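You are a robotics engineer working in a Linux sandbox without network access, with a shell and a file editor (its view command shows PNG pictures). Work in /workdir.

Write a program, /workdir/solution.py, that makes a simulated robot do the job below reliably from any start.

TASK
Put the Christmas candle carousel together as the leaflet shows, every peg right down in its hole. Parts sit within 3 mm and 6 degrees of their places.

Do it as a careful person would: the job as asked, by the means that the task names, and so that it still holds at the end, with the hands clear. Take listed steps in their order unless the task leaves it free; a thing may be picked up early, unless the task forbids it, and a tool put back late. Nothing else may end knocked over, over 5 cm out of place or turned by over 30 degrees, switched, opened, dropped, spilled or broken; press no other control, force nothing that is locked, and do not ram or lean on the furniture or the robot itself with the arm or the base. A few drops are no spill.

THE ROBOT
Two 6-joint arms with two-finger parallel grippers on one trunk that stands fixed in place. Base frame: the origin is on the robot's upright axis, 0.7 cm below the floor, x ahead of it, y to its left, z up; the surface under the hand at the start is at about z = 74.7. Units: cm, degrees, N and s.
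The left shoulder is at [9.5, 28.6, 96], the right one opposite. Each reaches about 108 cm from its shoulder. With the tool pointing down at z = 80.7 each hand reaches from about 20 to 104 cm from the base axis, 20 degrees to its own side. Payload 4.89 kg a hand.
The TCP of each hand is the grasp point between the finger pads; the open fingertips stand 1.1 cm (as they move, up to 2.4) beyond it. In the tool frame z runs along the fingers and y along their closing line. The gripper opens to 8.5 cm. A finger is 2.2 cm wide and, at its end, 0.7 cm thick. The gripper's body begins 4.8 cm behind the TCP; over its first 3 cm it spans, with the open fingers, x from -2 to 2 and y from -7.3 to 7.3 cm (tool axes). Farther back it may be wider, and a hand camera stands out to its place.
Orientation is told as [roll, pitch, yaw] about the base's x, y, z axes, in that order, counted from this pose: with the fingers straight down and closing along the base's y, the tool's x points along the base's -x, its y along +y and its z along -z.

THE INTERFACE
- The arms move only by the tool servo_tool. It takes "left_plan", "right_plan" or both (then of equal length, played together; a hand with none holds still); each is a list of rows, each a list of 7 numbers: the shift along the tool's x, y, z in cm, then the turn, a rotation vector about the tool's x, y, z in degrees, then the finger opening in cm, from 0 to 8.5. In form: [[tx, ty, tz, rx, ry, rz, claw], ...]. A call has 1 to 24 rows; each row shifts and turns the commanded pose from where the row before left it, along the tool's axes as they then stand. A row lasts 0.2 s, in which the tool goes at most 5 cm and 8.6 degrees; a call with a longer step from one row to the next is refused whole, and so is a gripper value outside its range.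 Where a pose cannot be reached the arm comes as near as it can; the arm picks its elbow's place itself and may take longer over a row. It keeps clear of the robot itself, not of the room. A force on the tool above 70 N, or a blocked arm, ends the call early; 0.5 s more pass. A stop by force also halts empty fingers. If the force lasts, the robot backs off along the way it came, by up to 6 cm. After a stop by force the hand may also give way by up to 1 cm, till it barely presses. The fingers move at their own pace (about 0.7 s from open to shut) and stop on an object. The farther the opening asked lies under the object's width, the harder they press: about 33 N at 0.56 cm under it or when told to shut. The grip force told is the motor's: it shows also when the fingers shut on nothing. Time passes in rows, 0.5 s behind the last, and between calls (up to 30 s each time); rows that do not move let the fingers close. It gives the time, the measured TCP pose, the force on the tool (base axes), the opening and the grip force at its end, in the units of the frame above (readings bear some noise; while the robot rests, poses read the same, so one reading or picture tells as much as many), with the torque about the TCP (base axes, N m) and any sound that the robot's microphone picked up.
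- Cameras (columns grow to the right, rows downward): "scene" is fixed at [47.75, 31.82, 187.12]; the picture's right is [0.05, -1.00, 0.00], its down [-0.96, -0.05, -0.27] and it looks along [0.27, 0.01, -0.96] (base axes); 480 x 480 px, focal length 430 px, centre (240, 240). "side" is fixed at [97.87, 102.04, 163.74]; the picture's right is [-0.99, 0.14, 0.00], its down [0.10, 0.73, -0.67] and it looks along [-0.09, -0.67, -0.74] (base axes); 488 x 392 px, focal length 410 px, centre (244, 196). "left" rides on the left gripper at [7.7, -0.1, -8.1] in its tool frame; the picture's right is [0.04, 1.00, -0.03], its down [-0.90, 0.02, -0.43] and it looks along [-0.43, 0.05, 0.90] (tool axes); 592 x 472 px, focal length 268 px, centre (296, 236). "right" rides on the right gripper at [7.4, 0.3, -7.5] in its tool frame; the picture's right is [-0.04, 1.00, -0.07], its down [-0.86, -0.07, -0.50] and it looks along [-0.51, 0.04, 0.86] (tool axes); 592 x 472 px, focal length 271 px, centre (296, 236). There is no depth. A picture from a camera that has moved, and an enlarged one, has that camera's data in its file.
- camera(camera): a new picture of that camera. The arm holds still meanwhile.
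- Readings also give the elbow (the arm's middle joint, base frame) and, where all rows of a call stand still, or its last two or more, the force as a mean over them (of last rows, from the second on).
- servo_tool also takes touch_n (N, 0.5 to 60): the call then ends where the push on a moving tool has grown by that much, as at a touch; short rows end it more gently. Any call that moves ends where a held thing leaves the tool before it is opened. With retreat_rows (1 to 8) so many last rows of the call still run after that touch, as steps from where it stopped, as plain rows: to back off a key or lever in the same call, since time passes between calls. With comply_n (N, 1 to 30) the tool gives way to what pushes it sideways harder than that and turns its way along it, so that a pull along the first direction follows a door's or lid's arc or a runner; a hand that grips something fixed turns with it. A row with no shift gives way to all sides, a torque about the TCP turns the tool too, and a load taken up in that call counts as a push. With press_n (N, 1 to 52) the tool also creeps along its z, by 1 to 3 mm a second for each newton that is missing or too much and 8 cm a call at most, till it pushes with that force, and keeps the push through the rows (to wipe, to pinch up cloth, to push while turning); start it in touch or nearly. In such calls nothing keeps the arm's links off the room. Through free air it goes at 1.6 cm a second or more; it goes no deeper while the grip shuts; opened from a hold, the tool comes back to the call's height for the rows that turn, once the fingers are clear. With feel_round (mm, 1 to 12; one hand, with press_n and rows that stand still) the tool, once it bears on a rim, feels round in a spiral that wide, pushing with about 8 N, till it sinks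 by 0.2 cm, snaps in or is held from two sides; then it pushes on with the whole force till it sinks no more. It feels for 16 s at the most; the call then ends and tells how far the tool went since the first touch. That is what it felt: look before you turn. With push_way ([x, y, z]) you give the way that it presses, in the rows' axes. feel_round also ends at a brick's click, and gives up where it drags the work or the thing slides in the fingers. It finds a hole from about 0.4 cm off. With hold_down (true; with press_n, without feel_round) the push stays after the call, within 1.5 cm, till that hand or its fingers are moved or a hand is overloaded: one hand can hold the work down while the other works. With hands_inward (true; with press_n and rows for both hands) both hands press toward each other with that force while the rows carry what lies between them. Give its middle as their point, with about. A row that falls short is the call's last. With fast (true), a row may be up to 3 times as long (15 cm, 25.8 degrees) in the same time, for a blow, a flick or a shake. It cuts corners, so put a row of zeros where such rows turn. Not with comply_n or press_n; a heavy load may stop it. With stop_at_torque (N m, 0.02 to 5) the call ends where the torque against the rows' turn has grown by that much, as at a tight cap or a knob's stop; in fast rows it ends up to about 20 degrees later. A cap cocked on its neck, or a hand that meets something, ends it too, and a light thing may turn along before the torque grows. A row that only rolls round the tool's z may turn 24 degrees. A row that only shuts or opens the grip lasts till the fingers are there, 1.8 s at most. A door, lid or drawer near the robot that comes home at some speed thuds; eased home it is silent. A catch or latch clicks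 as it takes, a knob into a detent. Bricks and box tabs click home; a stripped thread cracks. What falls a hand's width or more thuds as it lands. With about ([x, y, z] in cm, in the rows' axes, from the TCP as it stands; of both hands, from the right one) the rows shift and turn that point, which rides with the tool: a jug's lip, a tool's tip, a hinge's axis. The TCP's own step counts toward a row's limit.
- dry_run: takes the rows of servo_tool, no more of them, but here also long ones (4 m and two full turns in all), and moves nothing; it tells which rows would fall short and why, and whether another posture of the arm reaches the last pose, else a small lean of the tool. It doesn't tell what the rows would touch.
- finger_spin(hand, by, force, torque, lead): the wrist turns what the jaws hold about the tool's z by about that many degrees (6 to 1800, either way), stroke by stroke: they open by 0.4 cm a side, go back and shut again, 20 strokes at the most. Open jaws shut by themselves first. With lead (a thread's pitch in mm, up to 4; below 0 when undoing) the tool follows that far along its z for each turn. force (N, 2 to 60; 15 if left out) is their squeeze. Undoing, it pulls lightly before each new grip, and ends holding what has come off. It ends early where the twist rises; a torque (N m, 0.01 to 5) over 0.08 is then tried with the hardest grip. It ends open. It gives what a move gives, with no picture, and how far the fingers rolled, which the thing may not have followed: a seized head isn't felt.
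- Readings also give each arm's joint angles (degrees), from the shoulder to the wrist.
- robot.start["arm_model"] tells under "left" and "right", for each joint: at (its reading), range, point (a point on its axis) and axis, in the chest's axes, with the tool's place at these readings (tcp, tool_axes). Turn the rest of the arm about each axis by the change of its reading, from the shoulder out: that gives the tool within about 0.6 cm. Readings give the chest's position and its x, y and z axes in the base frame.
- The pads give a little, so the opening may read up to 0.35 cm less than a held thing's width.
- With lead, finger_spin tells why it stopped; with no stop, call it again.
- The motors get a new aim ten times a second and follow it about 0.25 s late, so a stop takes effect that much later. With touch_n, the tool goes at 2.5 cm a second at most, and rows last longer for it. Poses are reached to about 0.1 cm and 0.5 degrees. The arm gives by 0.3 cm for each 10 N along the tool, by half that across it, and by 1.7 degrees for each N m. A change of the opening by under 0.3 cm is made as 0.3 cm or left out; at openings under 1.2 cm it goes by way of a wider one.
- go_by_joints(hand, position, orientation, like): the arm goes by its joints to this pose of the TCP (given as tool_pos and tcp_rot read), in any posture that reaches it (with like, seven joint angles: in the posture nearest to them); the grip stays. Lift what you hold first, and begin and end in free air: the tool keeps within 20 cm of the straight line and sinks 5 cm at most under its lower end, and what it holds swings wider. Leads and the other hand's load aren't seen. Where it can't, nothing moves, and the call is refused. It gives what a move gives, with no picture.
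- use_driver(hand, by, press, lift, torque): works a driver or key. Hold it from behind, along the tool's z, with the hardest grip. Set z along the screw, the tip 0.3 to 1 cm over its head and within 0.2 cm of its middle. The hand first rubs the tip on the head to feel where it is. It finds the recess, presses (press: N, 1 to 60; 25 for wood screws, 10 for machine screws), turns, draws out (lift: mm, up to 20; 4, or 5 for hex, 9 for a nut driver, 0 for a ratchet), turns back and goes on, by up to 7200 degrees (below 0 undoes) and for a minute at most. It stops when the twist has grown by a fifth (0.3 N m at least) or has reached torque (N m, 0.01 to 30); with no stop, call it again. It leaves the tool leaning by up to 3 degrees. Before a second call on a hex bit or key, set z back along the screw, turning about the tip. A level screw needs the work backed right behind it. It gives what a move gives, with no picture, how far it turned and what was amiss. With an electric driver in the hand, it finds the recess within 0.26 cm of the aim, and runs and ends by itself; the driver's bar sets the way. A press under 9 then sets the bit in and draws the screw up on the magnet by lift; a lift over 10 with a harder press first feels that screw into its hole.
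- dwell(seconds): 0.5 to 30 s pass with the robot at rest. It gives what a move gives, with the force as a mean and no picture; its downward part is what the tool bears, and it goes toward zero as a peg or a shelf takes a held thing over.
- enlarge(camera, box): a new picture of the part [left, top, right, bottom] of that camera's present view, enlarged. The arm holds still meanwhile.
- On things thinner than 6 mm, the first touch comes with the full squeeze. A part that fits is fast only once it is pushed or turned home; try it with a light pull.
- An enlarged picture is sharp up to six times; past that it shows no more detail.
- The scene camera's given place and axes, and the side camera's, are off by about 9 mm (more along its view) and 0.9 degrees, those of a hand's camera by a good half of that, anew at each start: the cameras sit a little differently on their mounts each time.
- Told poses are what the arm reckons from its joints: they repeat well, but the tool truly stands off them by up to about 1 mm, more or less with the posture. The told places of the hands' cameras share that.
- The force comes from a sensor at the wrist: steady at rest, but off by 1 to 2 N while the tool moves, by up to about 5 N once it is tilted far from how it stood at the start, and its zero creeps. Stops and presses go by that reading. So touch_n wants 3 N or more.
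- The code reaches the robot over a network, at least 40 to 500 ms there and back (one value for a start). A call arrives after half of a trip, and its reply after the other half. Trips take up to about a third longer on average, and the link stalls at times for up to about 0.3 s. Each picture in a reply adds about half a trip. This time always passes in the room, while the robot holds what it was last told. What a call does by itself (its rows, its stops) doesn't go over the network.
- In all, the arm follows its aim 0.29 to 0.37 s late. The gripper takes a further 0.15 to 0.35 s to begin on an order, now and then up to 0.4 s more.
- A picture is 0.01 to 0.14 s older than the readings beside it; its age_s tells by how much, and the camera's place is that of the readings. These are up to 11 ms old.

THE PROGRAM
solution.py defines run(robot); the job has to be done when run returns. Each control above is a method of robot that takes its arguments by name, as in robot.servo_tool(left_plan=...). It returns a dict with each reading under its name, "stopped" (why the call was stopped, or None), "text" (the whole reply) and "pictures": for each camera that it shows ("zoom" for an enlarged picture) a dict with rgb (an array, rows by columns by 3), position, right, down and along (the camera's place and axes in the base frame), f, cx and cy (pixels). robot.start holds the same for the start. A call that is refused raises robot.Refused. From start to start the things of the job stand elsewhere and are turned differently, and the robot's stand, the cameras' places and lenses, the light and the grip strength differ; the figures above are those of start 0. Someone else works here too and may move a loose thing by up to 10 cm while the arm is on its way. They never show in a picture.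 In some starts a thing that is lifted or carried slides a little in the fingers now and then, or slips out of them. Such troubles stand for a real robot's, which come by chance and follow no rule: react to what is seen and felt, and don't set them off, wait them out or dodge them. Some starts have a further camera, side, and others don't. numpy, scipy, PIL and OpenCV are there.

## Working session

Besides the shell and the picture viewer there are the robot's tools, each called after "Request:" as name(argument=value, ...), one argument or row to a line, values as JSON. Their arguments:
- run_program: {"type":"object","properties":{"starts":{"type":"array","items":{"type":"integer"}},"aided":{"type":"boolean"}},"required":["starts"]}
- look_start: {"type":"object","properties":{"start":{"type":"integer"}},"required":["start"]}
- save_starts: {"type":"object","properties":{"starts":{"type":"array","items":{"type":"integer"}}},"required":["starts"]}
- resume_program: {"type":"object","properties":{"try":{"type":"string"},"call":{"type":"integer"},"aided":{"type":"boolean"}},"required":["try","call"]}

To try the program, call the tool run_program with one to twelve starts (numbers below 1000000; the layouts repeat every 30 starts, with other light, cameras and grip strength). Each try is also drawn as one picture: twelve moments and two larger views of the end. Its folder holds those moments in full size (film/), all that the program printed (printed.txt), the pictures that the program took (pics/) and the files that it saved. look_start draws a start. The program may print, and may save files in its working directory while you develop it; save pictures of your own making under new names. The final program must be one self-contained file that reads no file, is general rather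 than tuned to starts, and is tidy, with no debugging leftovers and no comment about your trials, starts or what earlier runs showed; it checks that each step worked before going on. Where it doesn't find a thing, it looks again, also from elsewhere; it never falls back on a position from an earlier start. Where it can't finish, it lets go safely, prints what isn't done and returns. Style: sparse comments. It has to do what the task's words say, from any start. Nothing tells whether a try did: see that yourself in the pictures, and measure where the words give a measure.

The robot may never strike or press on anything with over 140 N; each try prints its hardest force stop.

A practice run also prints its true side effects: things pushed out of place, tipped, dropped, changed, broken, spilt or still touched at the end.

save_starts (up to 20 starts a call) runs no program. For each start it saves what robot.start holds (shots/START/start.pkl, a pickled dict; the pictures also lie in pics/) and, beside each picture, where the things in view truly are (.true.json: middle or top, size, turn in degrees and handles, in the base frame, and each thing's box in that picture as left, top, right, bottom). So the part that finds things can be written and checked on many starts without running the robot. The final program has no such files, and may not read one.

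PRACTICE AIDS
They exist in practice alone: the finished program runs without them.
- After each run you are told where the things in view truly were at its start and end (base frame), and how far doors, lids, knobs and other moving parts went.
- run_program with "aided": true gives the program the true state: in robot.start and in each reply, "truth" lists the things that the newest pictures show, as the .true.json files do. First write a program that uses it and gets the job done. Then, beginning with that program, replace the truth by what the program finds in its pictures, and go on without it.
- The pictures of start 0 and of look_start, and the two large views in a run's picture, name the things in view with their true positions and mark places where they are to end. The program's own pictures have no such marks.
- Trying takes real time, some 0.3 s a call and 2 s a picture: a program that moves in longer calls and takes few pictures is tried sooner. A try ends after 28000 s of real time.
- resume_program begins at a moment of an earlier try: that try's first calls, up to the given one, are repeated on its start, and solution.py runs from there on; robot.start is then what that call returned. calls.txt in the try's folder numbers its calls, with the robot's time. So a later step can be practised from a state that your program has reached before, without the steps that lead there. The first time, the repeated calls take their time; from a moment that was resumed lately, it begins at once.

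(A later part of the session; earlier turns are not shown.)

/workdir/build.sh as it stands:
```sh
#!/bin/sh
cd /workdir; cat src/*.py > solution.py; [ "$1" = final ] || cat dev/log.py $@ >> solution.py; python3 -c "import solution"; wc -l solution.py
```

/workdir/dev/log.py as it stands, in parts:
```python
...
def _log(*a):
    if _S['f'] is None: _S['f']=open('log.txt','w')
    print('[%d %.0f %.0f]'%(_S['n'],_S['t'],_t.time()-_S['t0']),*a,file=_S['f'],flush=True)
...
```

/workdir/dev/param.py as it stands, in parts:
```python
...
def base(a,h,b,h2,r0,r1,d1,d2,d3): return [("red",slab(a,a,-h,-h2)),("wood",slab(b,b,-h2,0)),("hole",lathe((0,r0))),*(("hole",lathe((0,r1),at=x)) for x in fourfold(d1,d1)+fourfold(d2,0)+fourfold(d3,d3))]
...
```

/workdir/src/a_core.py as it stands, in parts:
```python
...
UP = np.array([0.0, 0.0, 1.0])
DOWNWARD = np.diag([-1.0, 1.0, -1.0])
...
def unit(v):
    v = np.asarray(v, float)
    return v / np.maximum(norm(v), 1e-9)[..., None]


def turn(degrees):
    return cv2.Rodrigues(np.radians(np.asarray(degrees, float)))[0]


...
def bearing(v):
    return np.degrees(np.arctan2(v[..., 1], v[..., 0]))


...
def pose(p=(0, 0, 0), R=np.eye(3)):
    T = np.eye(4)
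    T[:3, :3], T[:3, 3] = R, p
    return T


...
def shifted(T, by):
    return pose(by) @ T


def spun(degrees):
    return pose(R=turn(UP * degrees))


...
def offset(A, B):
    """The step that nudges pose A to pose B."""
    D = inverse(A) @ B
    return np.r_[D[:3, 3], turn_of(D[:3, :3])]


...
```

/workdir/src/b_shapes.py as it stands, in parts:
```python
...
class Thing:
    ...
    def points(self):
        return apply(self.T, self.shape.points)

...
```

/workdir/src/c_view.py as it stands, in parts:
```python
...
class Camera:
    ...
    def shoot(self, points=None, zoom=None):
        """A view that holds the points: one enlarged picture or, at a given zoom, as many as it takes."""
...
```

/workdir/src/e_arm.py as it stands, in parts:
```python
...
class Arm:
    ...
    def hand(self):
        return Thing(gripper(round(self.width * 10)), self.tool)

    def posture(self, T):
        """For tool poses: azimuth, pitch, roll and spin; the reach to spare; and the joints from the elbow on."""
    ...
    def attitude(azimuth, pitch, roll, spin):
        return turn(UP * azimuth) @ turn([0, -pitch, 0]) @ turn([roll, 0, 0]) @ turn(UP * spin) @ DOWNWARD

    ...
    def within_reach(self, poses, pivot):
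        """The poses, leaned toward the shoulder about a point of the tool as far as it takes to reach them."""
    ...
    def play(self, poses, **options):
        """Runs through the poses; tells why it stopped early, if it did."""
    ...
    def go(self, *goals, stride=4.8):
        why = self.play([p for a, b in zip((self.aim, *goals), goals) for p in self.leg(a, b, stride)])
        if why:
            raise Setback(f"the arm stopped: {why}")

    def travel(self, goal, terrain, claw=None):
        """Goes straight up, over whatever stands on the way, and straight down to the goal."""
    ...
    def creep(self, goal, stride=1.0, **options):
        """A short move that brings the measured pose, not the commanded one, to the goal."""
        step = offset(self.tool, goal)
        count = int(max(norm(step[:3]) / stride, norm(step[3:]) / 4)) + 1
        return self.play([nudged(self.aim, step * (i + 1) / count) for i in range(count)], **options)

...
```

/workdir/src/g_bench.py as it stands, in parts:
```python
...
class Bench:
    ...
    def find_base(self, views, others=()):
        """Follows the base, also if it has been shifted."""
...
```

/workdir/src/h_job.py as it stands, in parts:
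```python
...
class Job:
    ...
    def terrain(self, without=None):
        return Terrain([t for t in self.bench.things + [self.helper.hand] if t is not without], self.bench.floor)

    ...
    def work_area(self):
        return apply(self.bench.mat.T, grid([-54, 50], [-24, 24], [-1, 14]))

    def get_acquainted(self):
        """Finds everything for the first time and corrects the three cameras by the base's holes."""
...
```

```bash
cd /workdir && cat > dev/x_drag.py <<'E'

def _work(self):
    self.get_acquainted()
    arm,bench=self.arm,self.bench
    for force,shift in ((8,4),(16,3),(25,-3),(12,3)):
        M=bench.mat.T; B=bench.base.T
        _log('base in mat',offset(M,B))
        at=B[:3,3]+M[:3,1]*2
        goal=arm.within_reach([pose(at+UP*2.2,arm.attitude(bearing(at-arm.shoulder),0,0,0))],UP*1.1)[0]
        arm.travel(goal,self.terrain(),8.5)
        _log(arm.creep(shifted(arm.tool,-UP*2.5),.25,touch_n=5))
        a=arm.tool
        arm.play([arm.aim]*3+[shifted(arm.aim,M[:3,1]*shift*s) for s in np.linspace(0,1,12)],press_n=force)
        _log('tool moved',(arm.tool[:3,3]-a[:3,3])@M[:3,:3],arm.posture(arm.tool)[0])
        arm.go(shifted(arm.aim,UP*12))
        bench.find_base([self.observer.shoot(self.work_area(), 3), self.wrist.shoot()], [arm.hand])
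    _log('base in mat',offset(M,bench.base.T))
Job.work=_work
E
./build.sh dev/x_drag.py
```

```text
1385 solution.py
```

Request:
run_program(
  starts=[70,80],
  aided=true,
)

```text
start 70: the program ran to its end; ended at 85 s after 68 calls; force stops 0; side effects: none; picture: runs/010_start70/film.png
truly, at the start (base frame, cm): carousel fan middle [108.4, 57.6, 78.3], turned -5.0 degrees; carousel roof middle [84.3, 45.3, 77.2], turned 141.0 degrees; snowman turntable middle [99.3, 31.9, 84.1], turned -71.0 degrees; carousel base middle [90.8, 17.2, 76.6], turned 40.0 degrees; carousel pillar middle [76.1, 10.4, 82.0], turned 127.0 degrees; candle holder middle [54.2, 10.8, 77.3], turned 71.0 degrees; carousel candle middle [71.3, 14.8, 79.1], turned 57.0 degrees; wooden fir tree middle [75.1, 46.8, 77.8], turned 63.0 degrees; carousel pillar middle [71.8, 5.5, 82.0], turned 43.0 degrees; candle holder middle [68.1, 33.9, 77.3], turned 9.0 degrees; carousel candle middle [66.9, 9.9, 79.1], turned 174.0 degrees; wooden fir tree middle [44.5, 7.7, 79.0], turned 177.0 degrees; carousel pillar middle [67.4, 0.6, 82.0], turned -134.0 degrees; candle holder middle [62.4, 32.6, 76.2], turned 74.0 degrees; carousel candle middle [62.5, 5.0, 79.1], turned 170.0 degrees; wooden fir tree middle [50.8, -4.0, 77.8], turned -67.0 degrees
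truly, at the end (base frame, cm): carousel fan middle [108.4, 57.6, 78.3], turned -5.0 degrees; carousel roof middle [84.3, 45.3, 77.2], turned 141.0 degrees; snowman turntable middle [99.3, 31.9, 84.1], turned -71.0 degrees; carousel base middle [90.8, 17.2, 76.6], turned 40.0 degrees; carousel pillar middle [76.2, 10.4, 82.0], turned 127.0 degrees; candle holder middle [54.2, 10.8, 77.3], turned 71.0 degrees; carousel candle middle [71.2, 14.8, 79.1], turned 57.0 degrees; wooden fir tree middle [75.1, 46.8, 77.8], turned 63.0 degrees; carousel pillar middle [71.8, 5.5, 82.0], turned 43.0 degrees; candle holder middle [68.1, 33.9, 77.3], turned 9.0 degrees; carousel candle middle [66.9, 9.9, 79.1], turned 174.0 degrees; wooden fir tree middle [44.5, 7.7, 79.0], turned 177.0 degrees; carousel pillar middle [67.4, 0.6, 82.0], turned -134.0 degrees; candle holder middle [62.4, 32.6, 76.2], turned 74.0 degrees; carousel candle middle [62.5, 5.0, 79.1], turned 170.0 degrees; wooden fir tree middle [50.8, -4.0, 77.8], turned -67.0 degrees
", line 1299, in run
    Job(robot).work()
    ~~~~~~~~~~~~~~~^^
  File "solution.py", line 1382, in _work
    arm.go(shifted(arm.aim,UP*12))
    ~~~~~~^^^^^^^^^^^^^^^^^^^^^^^^
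  File "solution.py", line 791, in go
    raise Setback(f"the arm stopped: {why}")
<run_path>.Setback: the arm stopped: stopped in row 3 (left hand): the held thing left the tool; the commanded pose is now the measured one

start 80: the program ran to its end; ended at 114 s after 70 calls; force stops 0; side effects: none; picture: runs/010_start80/film.png
truly, at the start (base frame, cm): carousel fan middle [111.4, 40.8, 77.7], turned -170.0 degrees; carousel roof middle [89.9, 30.6, 76.5], turned -131.0 degrees; snowman turntable middle [109.0, 19.2, 83.9], turned -50.0 degrees; carousel base middle [95.7, 11.4, 76.2], turned -48.0 degrees; carousel pillar middle [85.9, -5.7, 81.6], turned -70.0 degrees; candle holder middle [55.0, 0.2, 75.2], turned -140.0 degrees; carousel candle middle [79.3, 0.8, 78.5], turned -175.0 degrees; wooden fir tree middle [57.7, -7.7, 78.4], turned 101.0 degrees; carousel pillar middle [81.0, -10.6, 81.6], turned -154.0 degrees; candle holder middle [79.9, 22.2, 76.6], turned 174.0 degrees; carousel candle middle [73.9, -4.8, 78.5], turned 140.0 degrees; wooden fir tree middle [76.7, 7.1, 78.4], turned -18.0 degrees; carousel pillar middle [76.1, -15.4, 81.6], turned -135.0 degrees; candle holder middle [62.3, 4.6, 76.6], turned 48.0 degrees; carousel candle middle [71.3, -10.5, 78.5], turned -135.0 degrees; wooden fir tree middle [87.0, -1.8, 78.4], turned 37.0 degrees
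truly, at the end (base frame, cm): carousel fan middle [111.4, 40.8, 77.7], turned -170.0 degrees; carousel roof middle [89.9, 30.6, 76.5], turned -131.0 degrees; snowman turntable middle [109.0, 19.2, 83.9], turned -50.0 degrees; carousel base middle [95.7, 11.4, 76.2], turned -48.0 degrees; carousel pillar middle [85.9, -5.7, 81.6], turned -70.0 degrees; candle holder middle [55.0, 0.2, 75.2], turned -140.0 degrees; carousel candle middle [79.3, 0.8, 78.5], turned -175.0 degrees; wooden fir tree middle [57.7, -7.7, 78.4], turned 101.0 degrees; carousel pillar middle [81.0, -10.6, 81.6], turned -154.0 degrees; candle holder middle [79.9, 22.2, 76.6], turned 174.0 degrees; carousel candle middle [73.9, -4.8, 78.5], turned 140.0 degrees; wooden fir tree middle [76.7, 7.1, 78.4], turned -18.0 degrees; carousel pillar middle [76.1, -15.4, 81.6], turned -135.0 degrees; candle holder middle [62.3, 4.6, 76.6], turned 48.0 degrees; carousel candle middle [71.3, -10.5, 78.5], turned -135.0 degrees; wooden fir tree middle [87.0, -1.8, 78.4], turned 37.0 degrees
", line 1299, in run
    Job(robot).work()
    ~~~~~~~~~~~~~~~^^
  File "solution.py", line 1382, in _work
    arm.go(shifted(arm.aim,UP*12))
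    ~~~~~~^^^^^^^^^^^^^^^^^^^^^^^^
  File "solution.py", line 791, in go
    raise Setback(f"the arm stopped: {why}")
<run_path>.Setback: the arm stopped: stopped in row 3 (left hand): the held thing left the tool; the commanded pose is now the measured one
```

```bash
cd /workdir && tail -n +9 runs/010_start70/log.txt | head -20| cut -c1-200; tail -n +9 runs/010_start80/log.txt | head -20| cut -c1-200
```

```text
[57 71 103]    servo {'touch_n': 5} stopped in row 6 ( F [0.1, -0.3, 1.1] w 8.52
[57 71 103]    FULL stopped in row 6 (left hand): the force on the tool changed by as much as was asked; the commanded pose now lies on the row's line, as far along as the tool got
[57 71 103] stopped in row 6 (left hand): the force on the tool changed by as much as was asked; the commanded pose now lies on the row's line, as far along as the tool got
[58 75 112]    servo {'press_n': 8}  F [4.6, -3.1, 8.9] w 8.55
[58 75 112] tool moved [ 0.02  3.81 -0.16] [ -5.24   0.06  -0.21 -10.26]
[64 76 117]    fit find_base group [17, 18] d [-0.02 -0.02  0.01] [ 0.2 -0.3 -0.1] sup 0.73 shown 1.90
[64 76 117] base in mat [ -1.19 -16.28   1.63   4.22  -3.47  81.32]
[66 80 121]    servo {'touch_n': 5} stopped in row 3 ( F [0.3, -0.6, 1.7] w 8.52
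[66 80 121] stopped in row 3 (left hand): the force on the tool changed by as much as was asked; the commanded pose now lies on the row's line, as far along as the tool got
[67 84 131]    servo {'press_n': 16}  F [6.0, -5.2, 14.8] w 8.68
[67 84 131] tool moved [-0.04  2.65 -0.55] [-5.61  0.42 -0.48 -9.99]
[68 85 133]    servo {} stopped in row 3 ( F [0.6, 0.3, -1.0] w 8.52
[68 85 133]    FULL stopped in row 3 (left hand): the held thing left the tool; the commanded pose is now the measured one
[68 85 133] Traceback (most recent call last):
  File "solution.py", line 1365, in run
    try: _run(_R(robot))
         ~~~~^^^^^^^^^^^
  File "solution.py", line 1299, in run
    Job(robot).work()
    ~~~~~~~~~~~~~~~^^
[57 95 128]    servo {'touch_n': 5} stopped in row 7 ( F [-0.5, 1.0, 1.4] w 8.52
[57 95 128]    FULL stopped in row 7 (left hand): the force on the tool changed by as much as was asked; the commanded pose now lies on the row's line, as far along as the tool got
[57 95 128] stopped in row 7 (left hand): the force on the tool changed by as much as was asked; the commanded pose now lies on the row's line, as far along as the tool got
[58 99 137]    servo {'press_n': 8}  F [4.1, -3.6, 9.6] w 8.56
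[58 99 137] tool moved [ 0.11  3.75 -0.03] [-8.42  3.06 -0.52 -9.57]
[66 101 145]    fit find_base group [17, 18] d [ 0.03 -0.01  0.02] [ 0.1  0.  -0. ] sup 0.73 shown 1.80
[66 101 145] base in mat [ 2.31 -5.03  1.96  0.    0.   87.53]
[68 108 150]    servo {'touch_n': 5} stopped in row 5 ( F [0.4, 1.0, 1.4] w 8.52
[68 108 150] stopped in row 5 (left hand): the force on the tool changed by as much as was asked; the commanded pose now lies on the row's line, as far along as the tool got
[69 112 160]    servo {'press_n': 16}  F [6.7, -5.5, 15.5] w 8.68
[69 112 160] tool moved [ 0.07  2.5  -0.14] [-8.82  3.34 -0.66 -9.46]
[70 114 163]    servo {} stopped in row 3 ( F [-0.5, 0.5, 0.2] w 8.52
[70 114 163]    FULL stopped in row 3 (left hand): the held thing left the tool; the commanded pose is now the measured one
[70 114 163] Traceback (most recent call last):
  File "solution.py", line 1365, in run
    try: _run(_R(robot))
         ~~~~^^^^^^^^^^^
  File "solution.py", line 1299, in run
    Job(robot).work()
    ~~~~~~~~~~~~~~~^^
```

```bash
cd /workdir && cat > dev/x_drag.py <<'E'

def _work(self):
    self.get_acquainted()
    arm,bench=self.arm,self.bench
    for shift in (6,4):
        M=bench.mat.T; B=bench.base.T
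        _log('base in mat',offset(M,B))
        n=max([(B@spun(a))[:3,0] for a in range(0,360,90)],key=lambda v:v@M[:3,1])
        at=B[:3,3]-n*11.8-UP*1.1
        n=unit(n*[1,1,0])
        goal=pose(at+UP*1.1,turn(UP*bearing(-n))@DOWNWARD)
        high=arm.within_reach([shifted(goal,UP*3)],UP*1.1)[0]
        _log(high[:3,3],goal[:3,3],arm.posture(high)[0])
        arm.travel(high,self.terrain(),8.5)
        _log(arm.creep(shifted(arm.tool,UP*(at[2]-arm.hand.points[:,2].min())),.25,touch_n=5))
        a=arm.tool
        for i in range(3): arm.creep(shifted(arm.tool,n*(shift+1.2)/3),.5,touch_n=25)
        _log('tool moved',(arm.tool[:3,3]-a[:3,3])@M[:3,:3],arm.posture(arm.tool)[0])
        arm.play([shifted(arm.aim,-n)])
        arm.go(shifted(arm.aim,UP*12))
        bench.find_base([self.observer.shoot(self.work_area(), 3), self.wrist.shoot()], [arm.hand])
    _log('base in mat',offset(M,bench.base.T))
Job.work=_work
E
./build.sh dev/x_drag.py
```

```text
1390 solution.py
```

Request:
run_program(
  starts=[70,80],
  aided=true,
)

```text
start 70: the program ran to its end; ended at 96 s after 79 calls; force stops 0; side effects: none; picture: runs/011_start70/film.png
truly, at the start (base frame, cm): carousel fan middle [108.4, 57.6, 78.3], turned -5.0 degrees; carousel roof middle [84.3, 45.3, 77.2], turned 141.0 degrees; snowman turntable middle [99.3, 31.9, 84.1], turned -71.0 degrees; carousel base middle [90.8, 17.2, 76.6], turned 40.0 degrees; carousel pillar middle [76.1, 10.4, 82.0], turned 127.0 degrees; candle holder middle [54.2, 10.8, 77.3], turned 71.0 degrees; carousel candle middle [71.3, 14.8, 79.1], turned 57.0 degrees; wooden fir tree middle [75.1, 46.8, 77.8], turned 63.0 degrees; carousel pillar middle [71.8, 5.5, 82.0], turned 43.0 degrees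; candle holder middle [68.1, 33.9, 77.3], turned 9.0 degrees; carousel candle middle [66.9, 9.9, 79.1], turned 174.0 degrees; wooden fir tree middle [44.5, 7.7, 79.0], turned 177.0 degrees; carousel pillar middle [67.4, 0.6, 82.0], turned -134.0 degrees; candle holder middle [62.4, 32.6, 76.2], turned 74.0 degrees; carousel candle middle [62.5, 5.0, 79.1], turned 170.0 degrees; wooden fir tree middle [50.8, -4.0, 77.8], turned -67.0 degrees
truly, at the end (base frame, cm): carousel fan middle [108.4, 57.6, 78.3], turned -5.0 degrees; carousel roof middle [84.3, 45.3, 77.2], turned 141.0 degrees; snowman turntable middle [99.3, 31.9, 84.1], turned -71.0 degrees; carousel base middle [85.1, 23.6, 76.9], turned 40.0 degrees; carousel pillar middle [76.2, 10.4, 82.0], turned 127.0 degrees; candle holder middle [54.2, 10.8, 77.3], turned 71.0 degrees; carousel candle middle [71.2, 14.8, 79.1], turned 57.0 degrees; wooden fir tree middle [75.1, 46.8, 77.8], turned 63.0 degrees; carousel pillar middle [71.8, 5.5, 82.0], turned 43.0 degrees; candle holder middle [68.1, 33.9, 77.3], turned 9.0 degrees; carousel candle middle [66.9, 9.9, 79.1], turned 174.0 degrees; wooden fir tree middle [44.5, 7.7, 79.0], turned 177.0 degrees; carousel pillar middle [67.4, 0.6, 82.0], turned -134.0 degrees; candle holder middle [62.4, 32.6, 76.2], turned 74.0 degrees; carousel candle middle [62.5, 5.0, 79.1], turned 170.0 degrees; wooden fir tree middle [50.8, -4.0, 77.8], turned -67.0 degrees

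start 80: the program ran to its end; ended at 123 s after 83 calls; force stops 0; side effects: none; picture: runs/011_start80/film.png
truly, at the start (base frame, cm): carousel fan middle [111.4, 40.8, 77.7], turned -170.0 degrees; carousel roof middle [89.9, 30.6, 76.5], turned -131.0 degrees; snowman turntable middle [109.0, 19.2, 83.9], turned -50.0 degrees; carousel base middle [95.7, 11.4, 76.2], turned -48.0 degrees; carousel pillar middle [85.9, -5.7, 81.6], turned -70.0 degrees; candle holder middle [55.0, 0.2, 75.2], turned -140.0 degrees; carousel candle middle [79.3, 0.8, 78.5], turned -175.0 degrees; wooden fir tree middle [57.7, -7.7, 78.4], turned 101.0 degrees; carousel pillar middle [81.0, -10.6, 81.6], turned -154.0 degrees; candle holder middle [79.9, 22.2, 76.6], turned 174.0 degrees; carousel candle middle [73.9, -4.8, 78.5], turned 140.0 degrees; wooden fir tree middle [76.7, 7.1, 78.4], turned -18.0 degrees; carousel pillar middle [76.1, -15.4, 81.6], turned -135.0 degrees; candle holder middle [62.3, 4.6, 76.6], turned 48.0 degrees; carousel candle middle [71.3, -10.5, 78.5], turned -135.0 degrees; wooden fir tree middle [87.0, -1.8, 78.4], turned 37.0 degrees
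truly, at the end (base frame, cm): carousel fan middle [111.4, 40.8, 77.7], turned -170.0 degrees; carousel roof middle [88.3, 33.5, 76.2], turned -153.0 degrees; snowman turntable middle [109.0, 19.2, 83.9], turned -50.0 degrees; carousel base middle [92.6, 18.8, 76.2], turned -63.0 degrees; carousel pillar middle [85.9, -5.7, 81.6], turned -70.0 degrees; candle holder middle [55.0, 0.2, 75.2], turned -140.0 degrees; carousel candle middle [79.3, 0.8, 78.5], turned -175.0 degrees; wooden fir tree middle [57.7, -7.7, 78.4], turned 101.0 degrees; carousel pillar middle [81.0, -10.6, 81.6], turned -154.0 degrees; candle holder middle [78.2, 23.9, 75.4], turned -113.0 degrees; carousel candle middle [73.9, -4.8, 78.5], turned 140.0 degrees; wooden fir tree middle [76.7, 7.1, 78.4], turned -18.0 degrees; carousel pillar middle [76.1, -15.4, 81.6], turned -135.0 degrees; candle holder middle [62.3, 4.6, 76.6], turned 48.0 degrees; carousel candle middle [71.3, -10.5, 78.5], turned -135.0 degrees; wooden fir tree middle [87.0, -1.8, 78.4], turned 37.0 degrees
```

```bash
cd /workdir && for s in 70 80; do tail -n +8 runs/011_start$s/log.txt | head -30| cut -c1-160; done
```

```text
[55 43 81] base in mat [ -1.18 -16.29   1.66   3.85  -3.44  81.36]
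[55 43 81] [98.05  8.18 79.56] [98.34  8.12 76.6 ] [-12.33  15.67   0.   -38.06]
[57 74 101]    servo {'touch_n': 5}  F [0.7, 0.4, 1.5] w 8.52
[57 74 101] None
[58 76 104]    servo {'touch_n': 25}  F [4.2, -4.1, 2.1] w 8.52
[59 78 109]    servo {'touch_n': 25}  F [3.8, -3.5, 2.2] w 8.52
[60 80 114]    servo {'touch_n': 25}  F [4.3, -4.1, 3.9] w 8.55
[60 80 114] tool moved [1.07 6.91 0.41] [ -9.25  15.7   -1.32 -40.62]
[67 82 121]    fit find_base group [17, 18] d [-0.19  0.06  0.18] [-0.1  2.   1.1] sup 0.25 shown 1.52
[67 82 121]    fit find_base group [17, 18] d [-0.28 -0.45  0.27] [ 0.1 -0.3 -0.7] sup 0.73 shown 1.45
[67 82 121]    fit find_base group [17, 18] d [-0.26 -0.26  0.3 ] [ 0.   0.1 -0.4] sup 0.35 shown 1.43
[67 82 121]    fit find_base group [17, 18] d [ 0.1  -0.02  0.31] [ 0.2  0.1 -0.1] sup 0.31 shown 1.38
[67 82 121]    fit find_base group [17, 18] d [-0.32 -0.35  0.27] [-0.1  0.4 -0.4] sup 0.31 shown 1.30
[67 82 121] base in mat [ -0.54 -10.9    1.94   0.     0.    81.5 ]
[67 82 121] [94.7  12.18 80.84] [94.79 12.17 77.84] [-10.35   4.7    0.   -39.92]
[69 88 126]    servo {'touch_n': 5}  F [0.4, 0.0, -0.3] w 8.52
[69 88 126] None
[70 89 127]    servo {'touch_n': 25}  F [1.0, 0.1, -0.1] w 8.52
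[71 91 130]    servo {'touch_n': 25}  F [2.5, -2.2, 1.3] w 8.52
[72 92 135]    servo {'touch_n': 25}  F [2.0, -2.0, 0.0] w 8.52
[72 92 135] tool moved [0.72 5.11 0.05] [ -8.18   4.68  -0.19 -42.01]
[79 95 140]    fit find_base group [19, 20] d [-0.02  0.01 -0.01] [ 0.2 -0.2 -0.1] sup 0.32 shown 1.55
[79 95 140]    fit find_base group [19, 20] d [ 0.06  0.05 -0.01] [ 0.2 -0.3 -0.5] sup 0.68 shown 1.53
[79 95 140]    fit find_base group [19, 20] d [0.11 0.08 0.07] [-0.   0.8  0.3] sup 0.27 shown 1.54
[79 95 140]    fit find_base group [19, 20] d [-0.03  0.08  0.09] [-0.4  0.7 -0.3] sup 0.27 shown 1.53
[79 95 140]    fit find_base group [19, 20] d [ 0.05  0.09 -0.03] [ 0.2 -0.3  0.5] sup 0.33 shown 1.89
[79 95 140] base in mat [-0.09 -7.74  1.93  0.    0.   81.44]
[79 95 140] end cpu 27
[55 58 98] base in mat [ 2.28 -5.    1.95  0.02  0.01 87.56]
[55 58 98] [102.95   2.78  79.91] [103.6    2.61  77.13] [-14.67  37.62   0.   -33.21]
[57 94 120]    servo {'touch_n': 5}  F [-2.2, 1.0, -0.4] w 8.52
[57 94 120] None
[58 96 123]    servo {'touch_n': 25}  F [-0.1, -0.9, 1.5] w 8.52
[59 98 128]    servo {'touch_n': 25}  F [-0.1, -1.2, 1.9] w 8.52
[60 100 133]    servo {'touch_n': 25}  F [1.1, -3.3, 5.0] w 8.52
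[60 100 133] tool moved [0.32 7.11 0.43] [-11.9   37.88  -1.9  -34.74]
[69 103 143]    fit find_base group [17, 18] d [ 0.14  0.38 -0.06] [ 0.8  0.8 -1.7] sup 0.18 shown 1.33
[69 103 144]    fit find_base group [17, 18] d [ 0.02  0.06 -0.  ] [ 0.1  0.1 -0.4] sup 0.76 shown 1.28
[69 103 144]    fit find_base group [17, 18] d [ 0.03  0.21 -0.05] [-0.5  0.5 -0.8] sup 0.41 shown 1.10
[69 103 144]    fit find_base group [17, 18] d [-0.02  0.02 -0.  ] [-0.3  0.7  0.3] sup 0.35 shown 1.19
[69 103 144]    fit find_base group [17, 18] d [ 0.23  0.21 -0.07] [-0.5  0.8  0.3] sup 0.34 shown 1.32
[69 103 144] base in mat [ 4.07 -0.74  1.95  0.    0.   76.78]
[69 103 144] [99.7   5.67 80.05] [100.11   5.58  77.13] [-13.53  22.68   0.   -45.12]
[71 111 148]    servo {'touch_n': 5}  F [-1.1, 0.7, -0.3] w 8.52
[71 111 148] None
[72 113 151]    servo {'touch_n': 25}  F [0.1, -1.6, 1.0] w 8.52
[73 115 156]    servo {'touch_n': 25}  F [-0.3, -2.9, 1.9] w 8.52
[74 116 161]    servo {'touch_n': 25}  F [-0.7, -2.2, 2.0] w 8.52
[74 116 161] tool moved [1.18 5.04 0.09] [-11.    22.73  -1.13 -47.25]
[83 120 171]    fit find_base group [19, 20] d [0.12 0.09 0.04] [ 0.3 -0.1 -3.6] sup 0.30 shown 1.49
[83 120 172]    fit find_base group [19, 20] d [ 0.06  0.01 -0.01] [ 0.1  0.  -0.2] sup 0.79 shown 1.42
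[83 120 172]    fit find_base group [19, 20] d [-0.05  0.07 -0.02] [-0.2  0.3  0.1] sup 0.39 shown 1.30
[83 120 172]    fit find_base group [19, 20] d [ 0.4   0.02 -0.03] [ 0.2  0.9 -3.7] sup 0.24 shown 1.41
[83 120 172]    fit find_base group [19, 20] d [-0.25 -0.2  -0.01] [ 0.1  2.3 -0.4] sup 0.24 shown 1.17
[83 120 172] base in mat [ 5.22  2.47  1.94  0.    0.   72.72]
[83 120 172] end cpu 30
```

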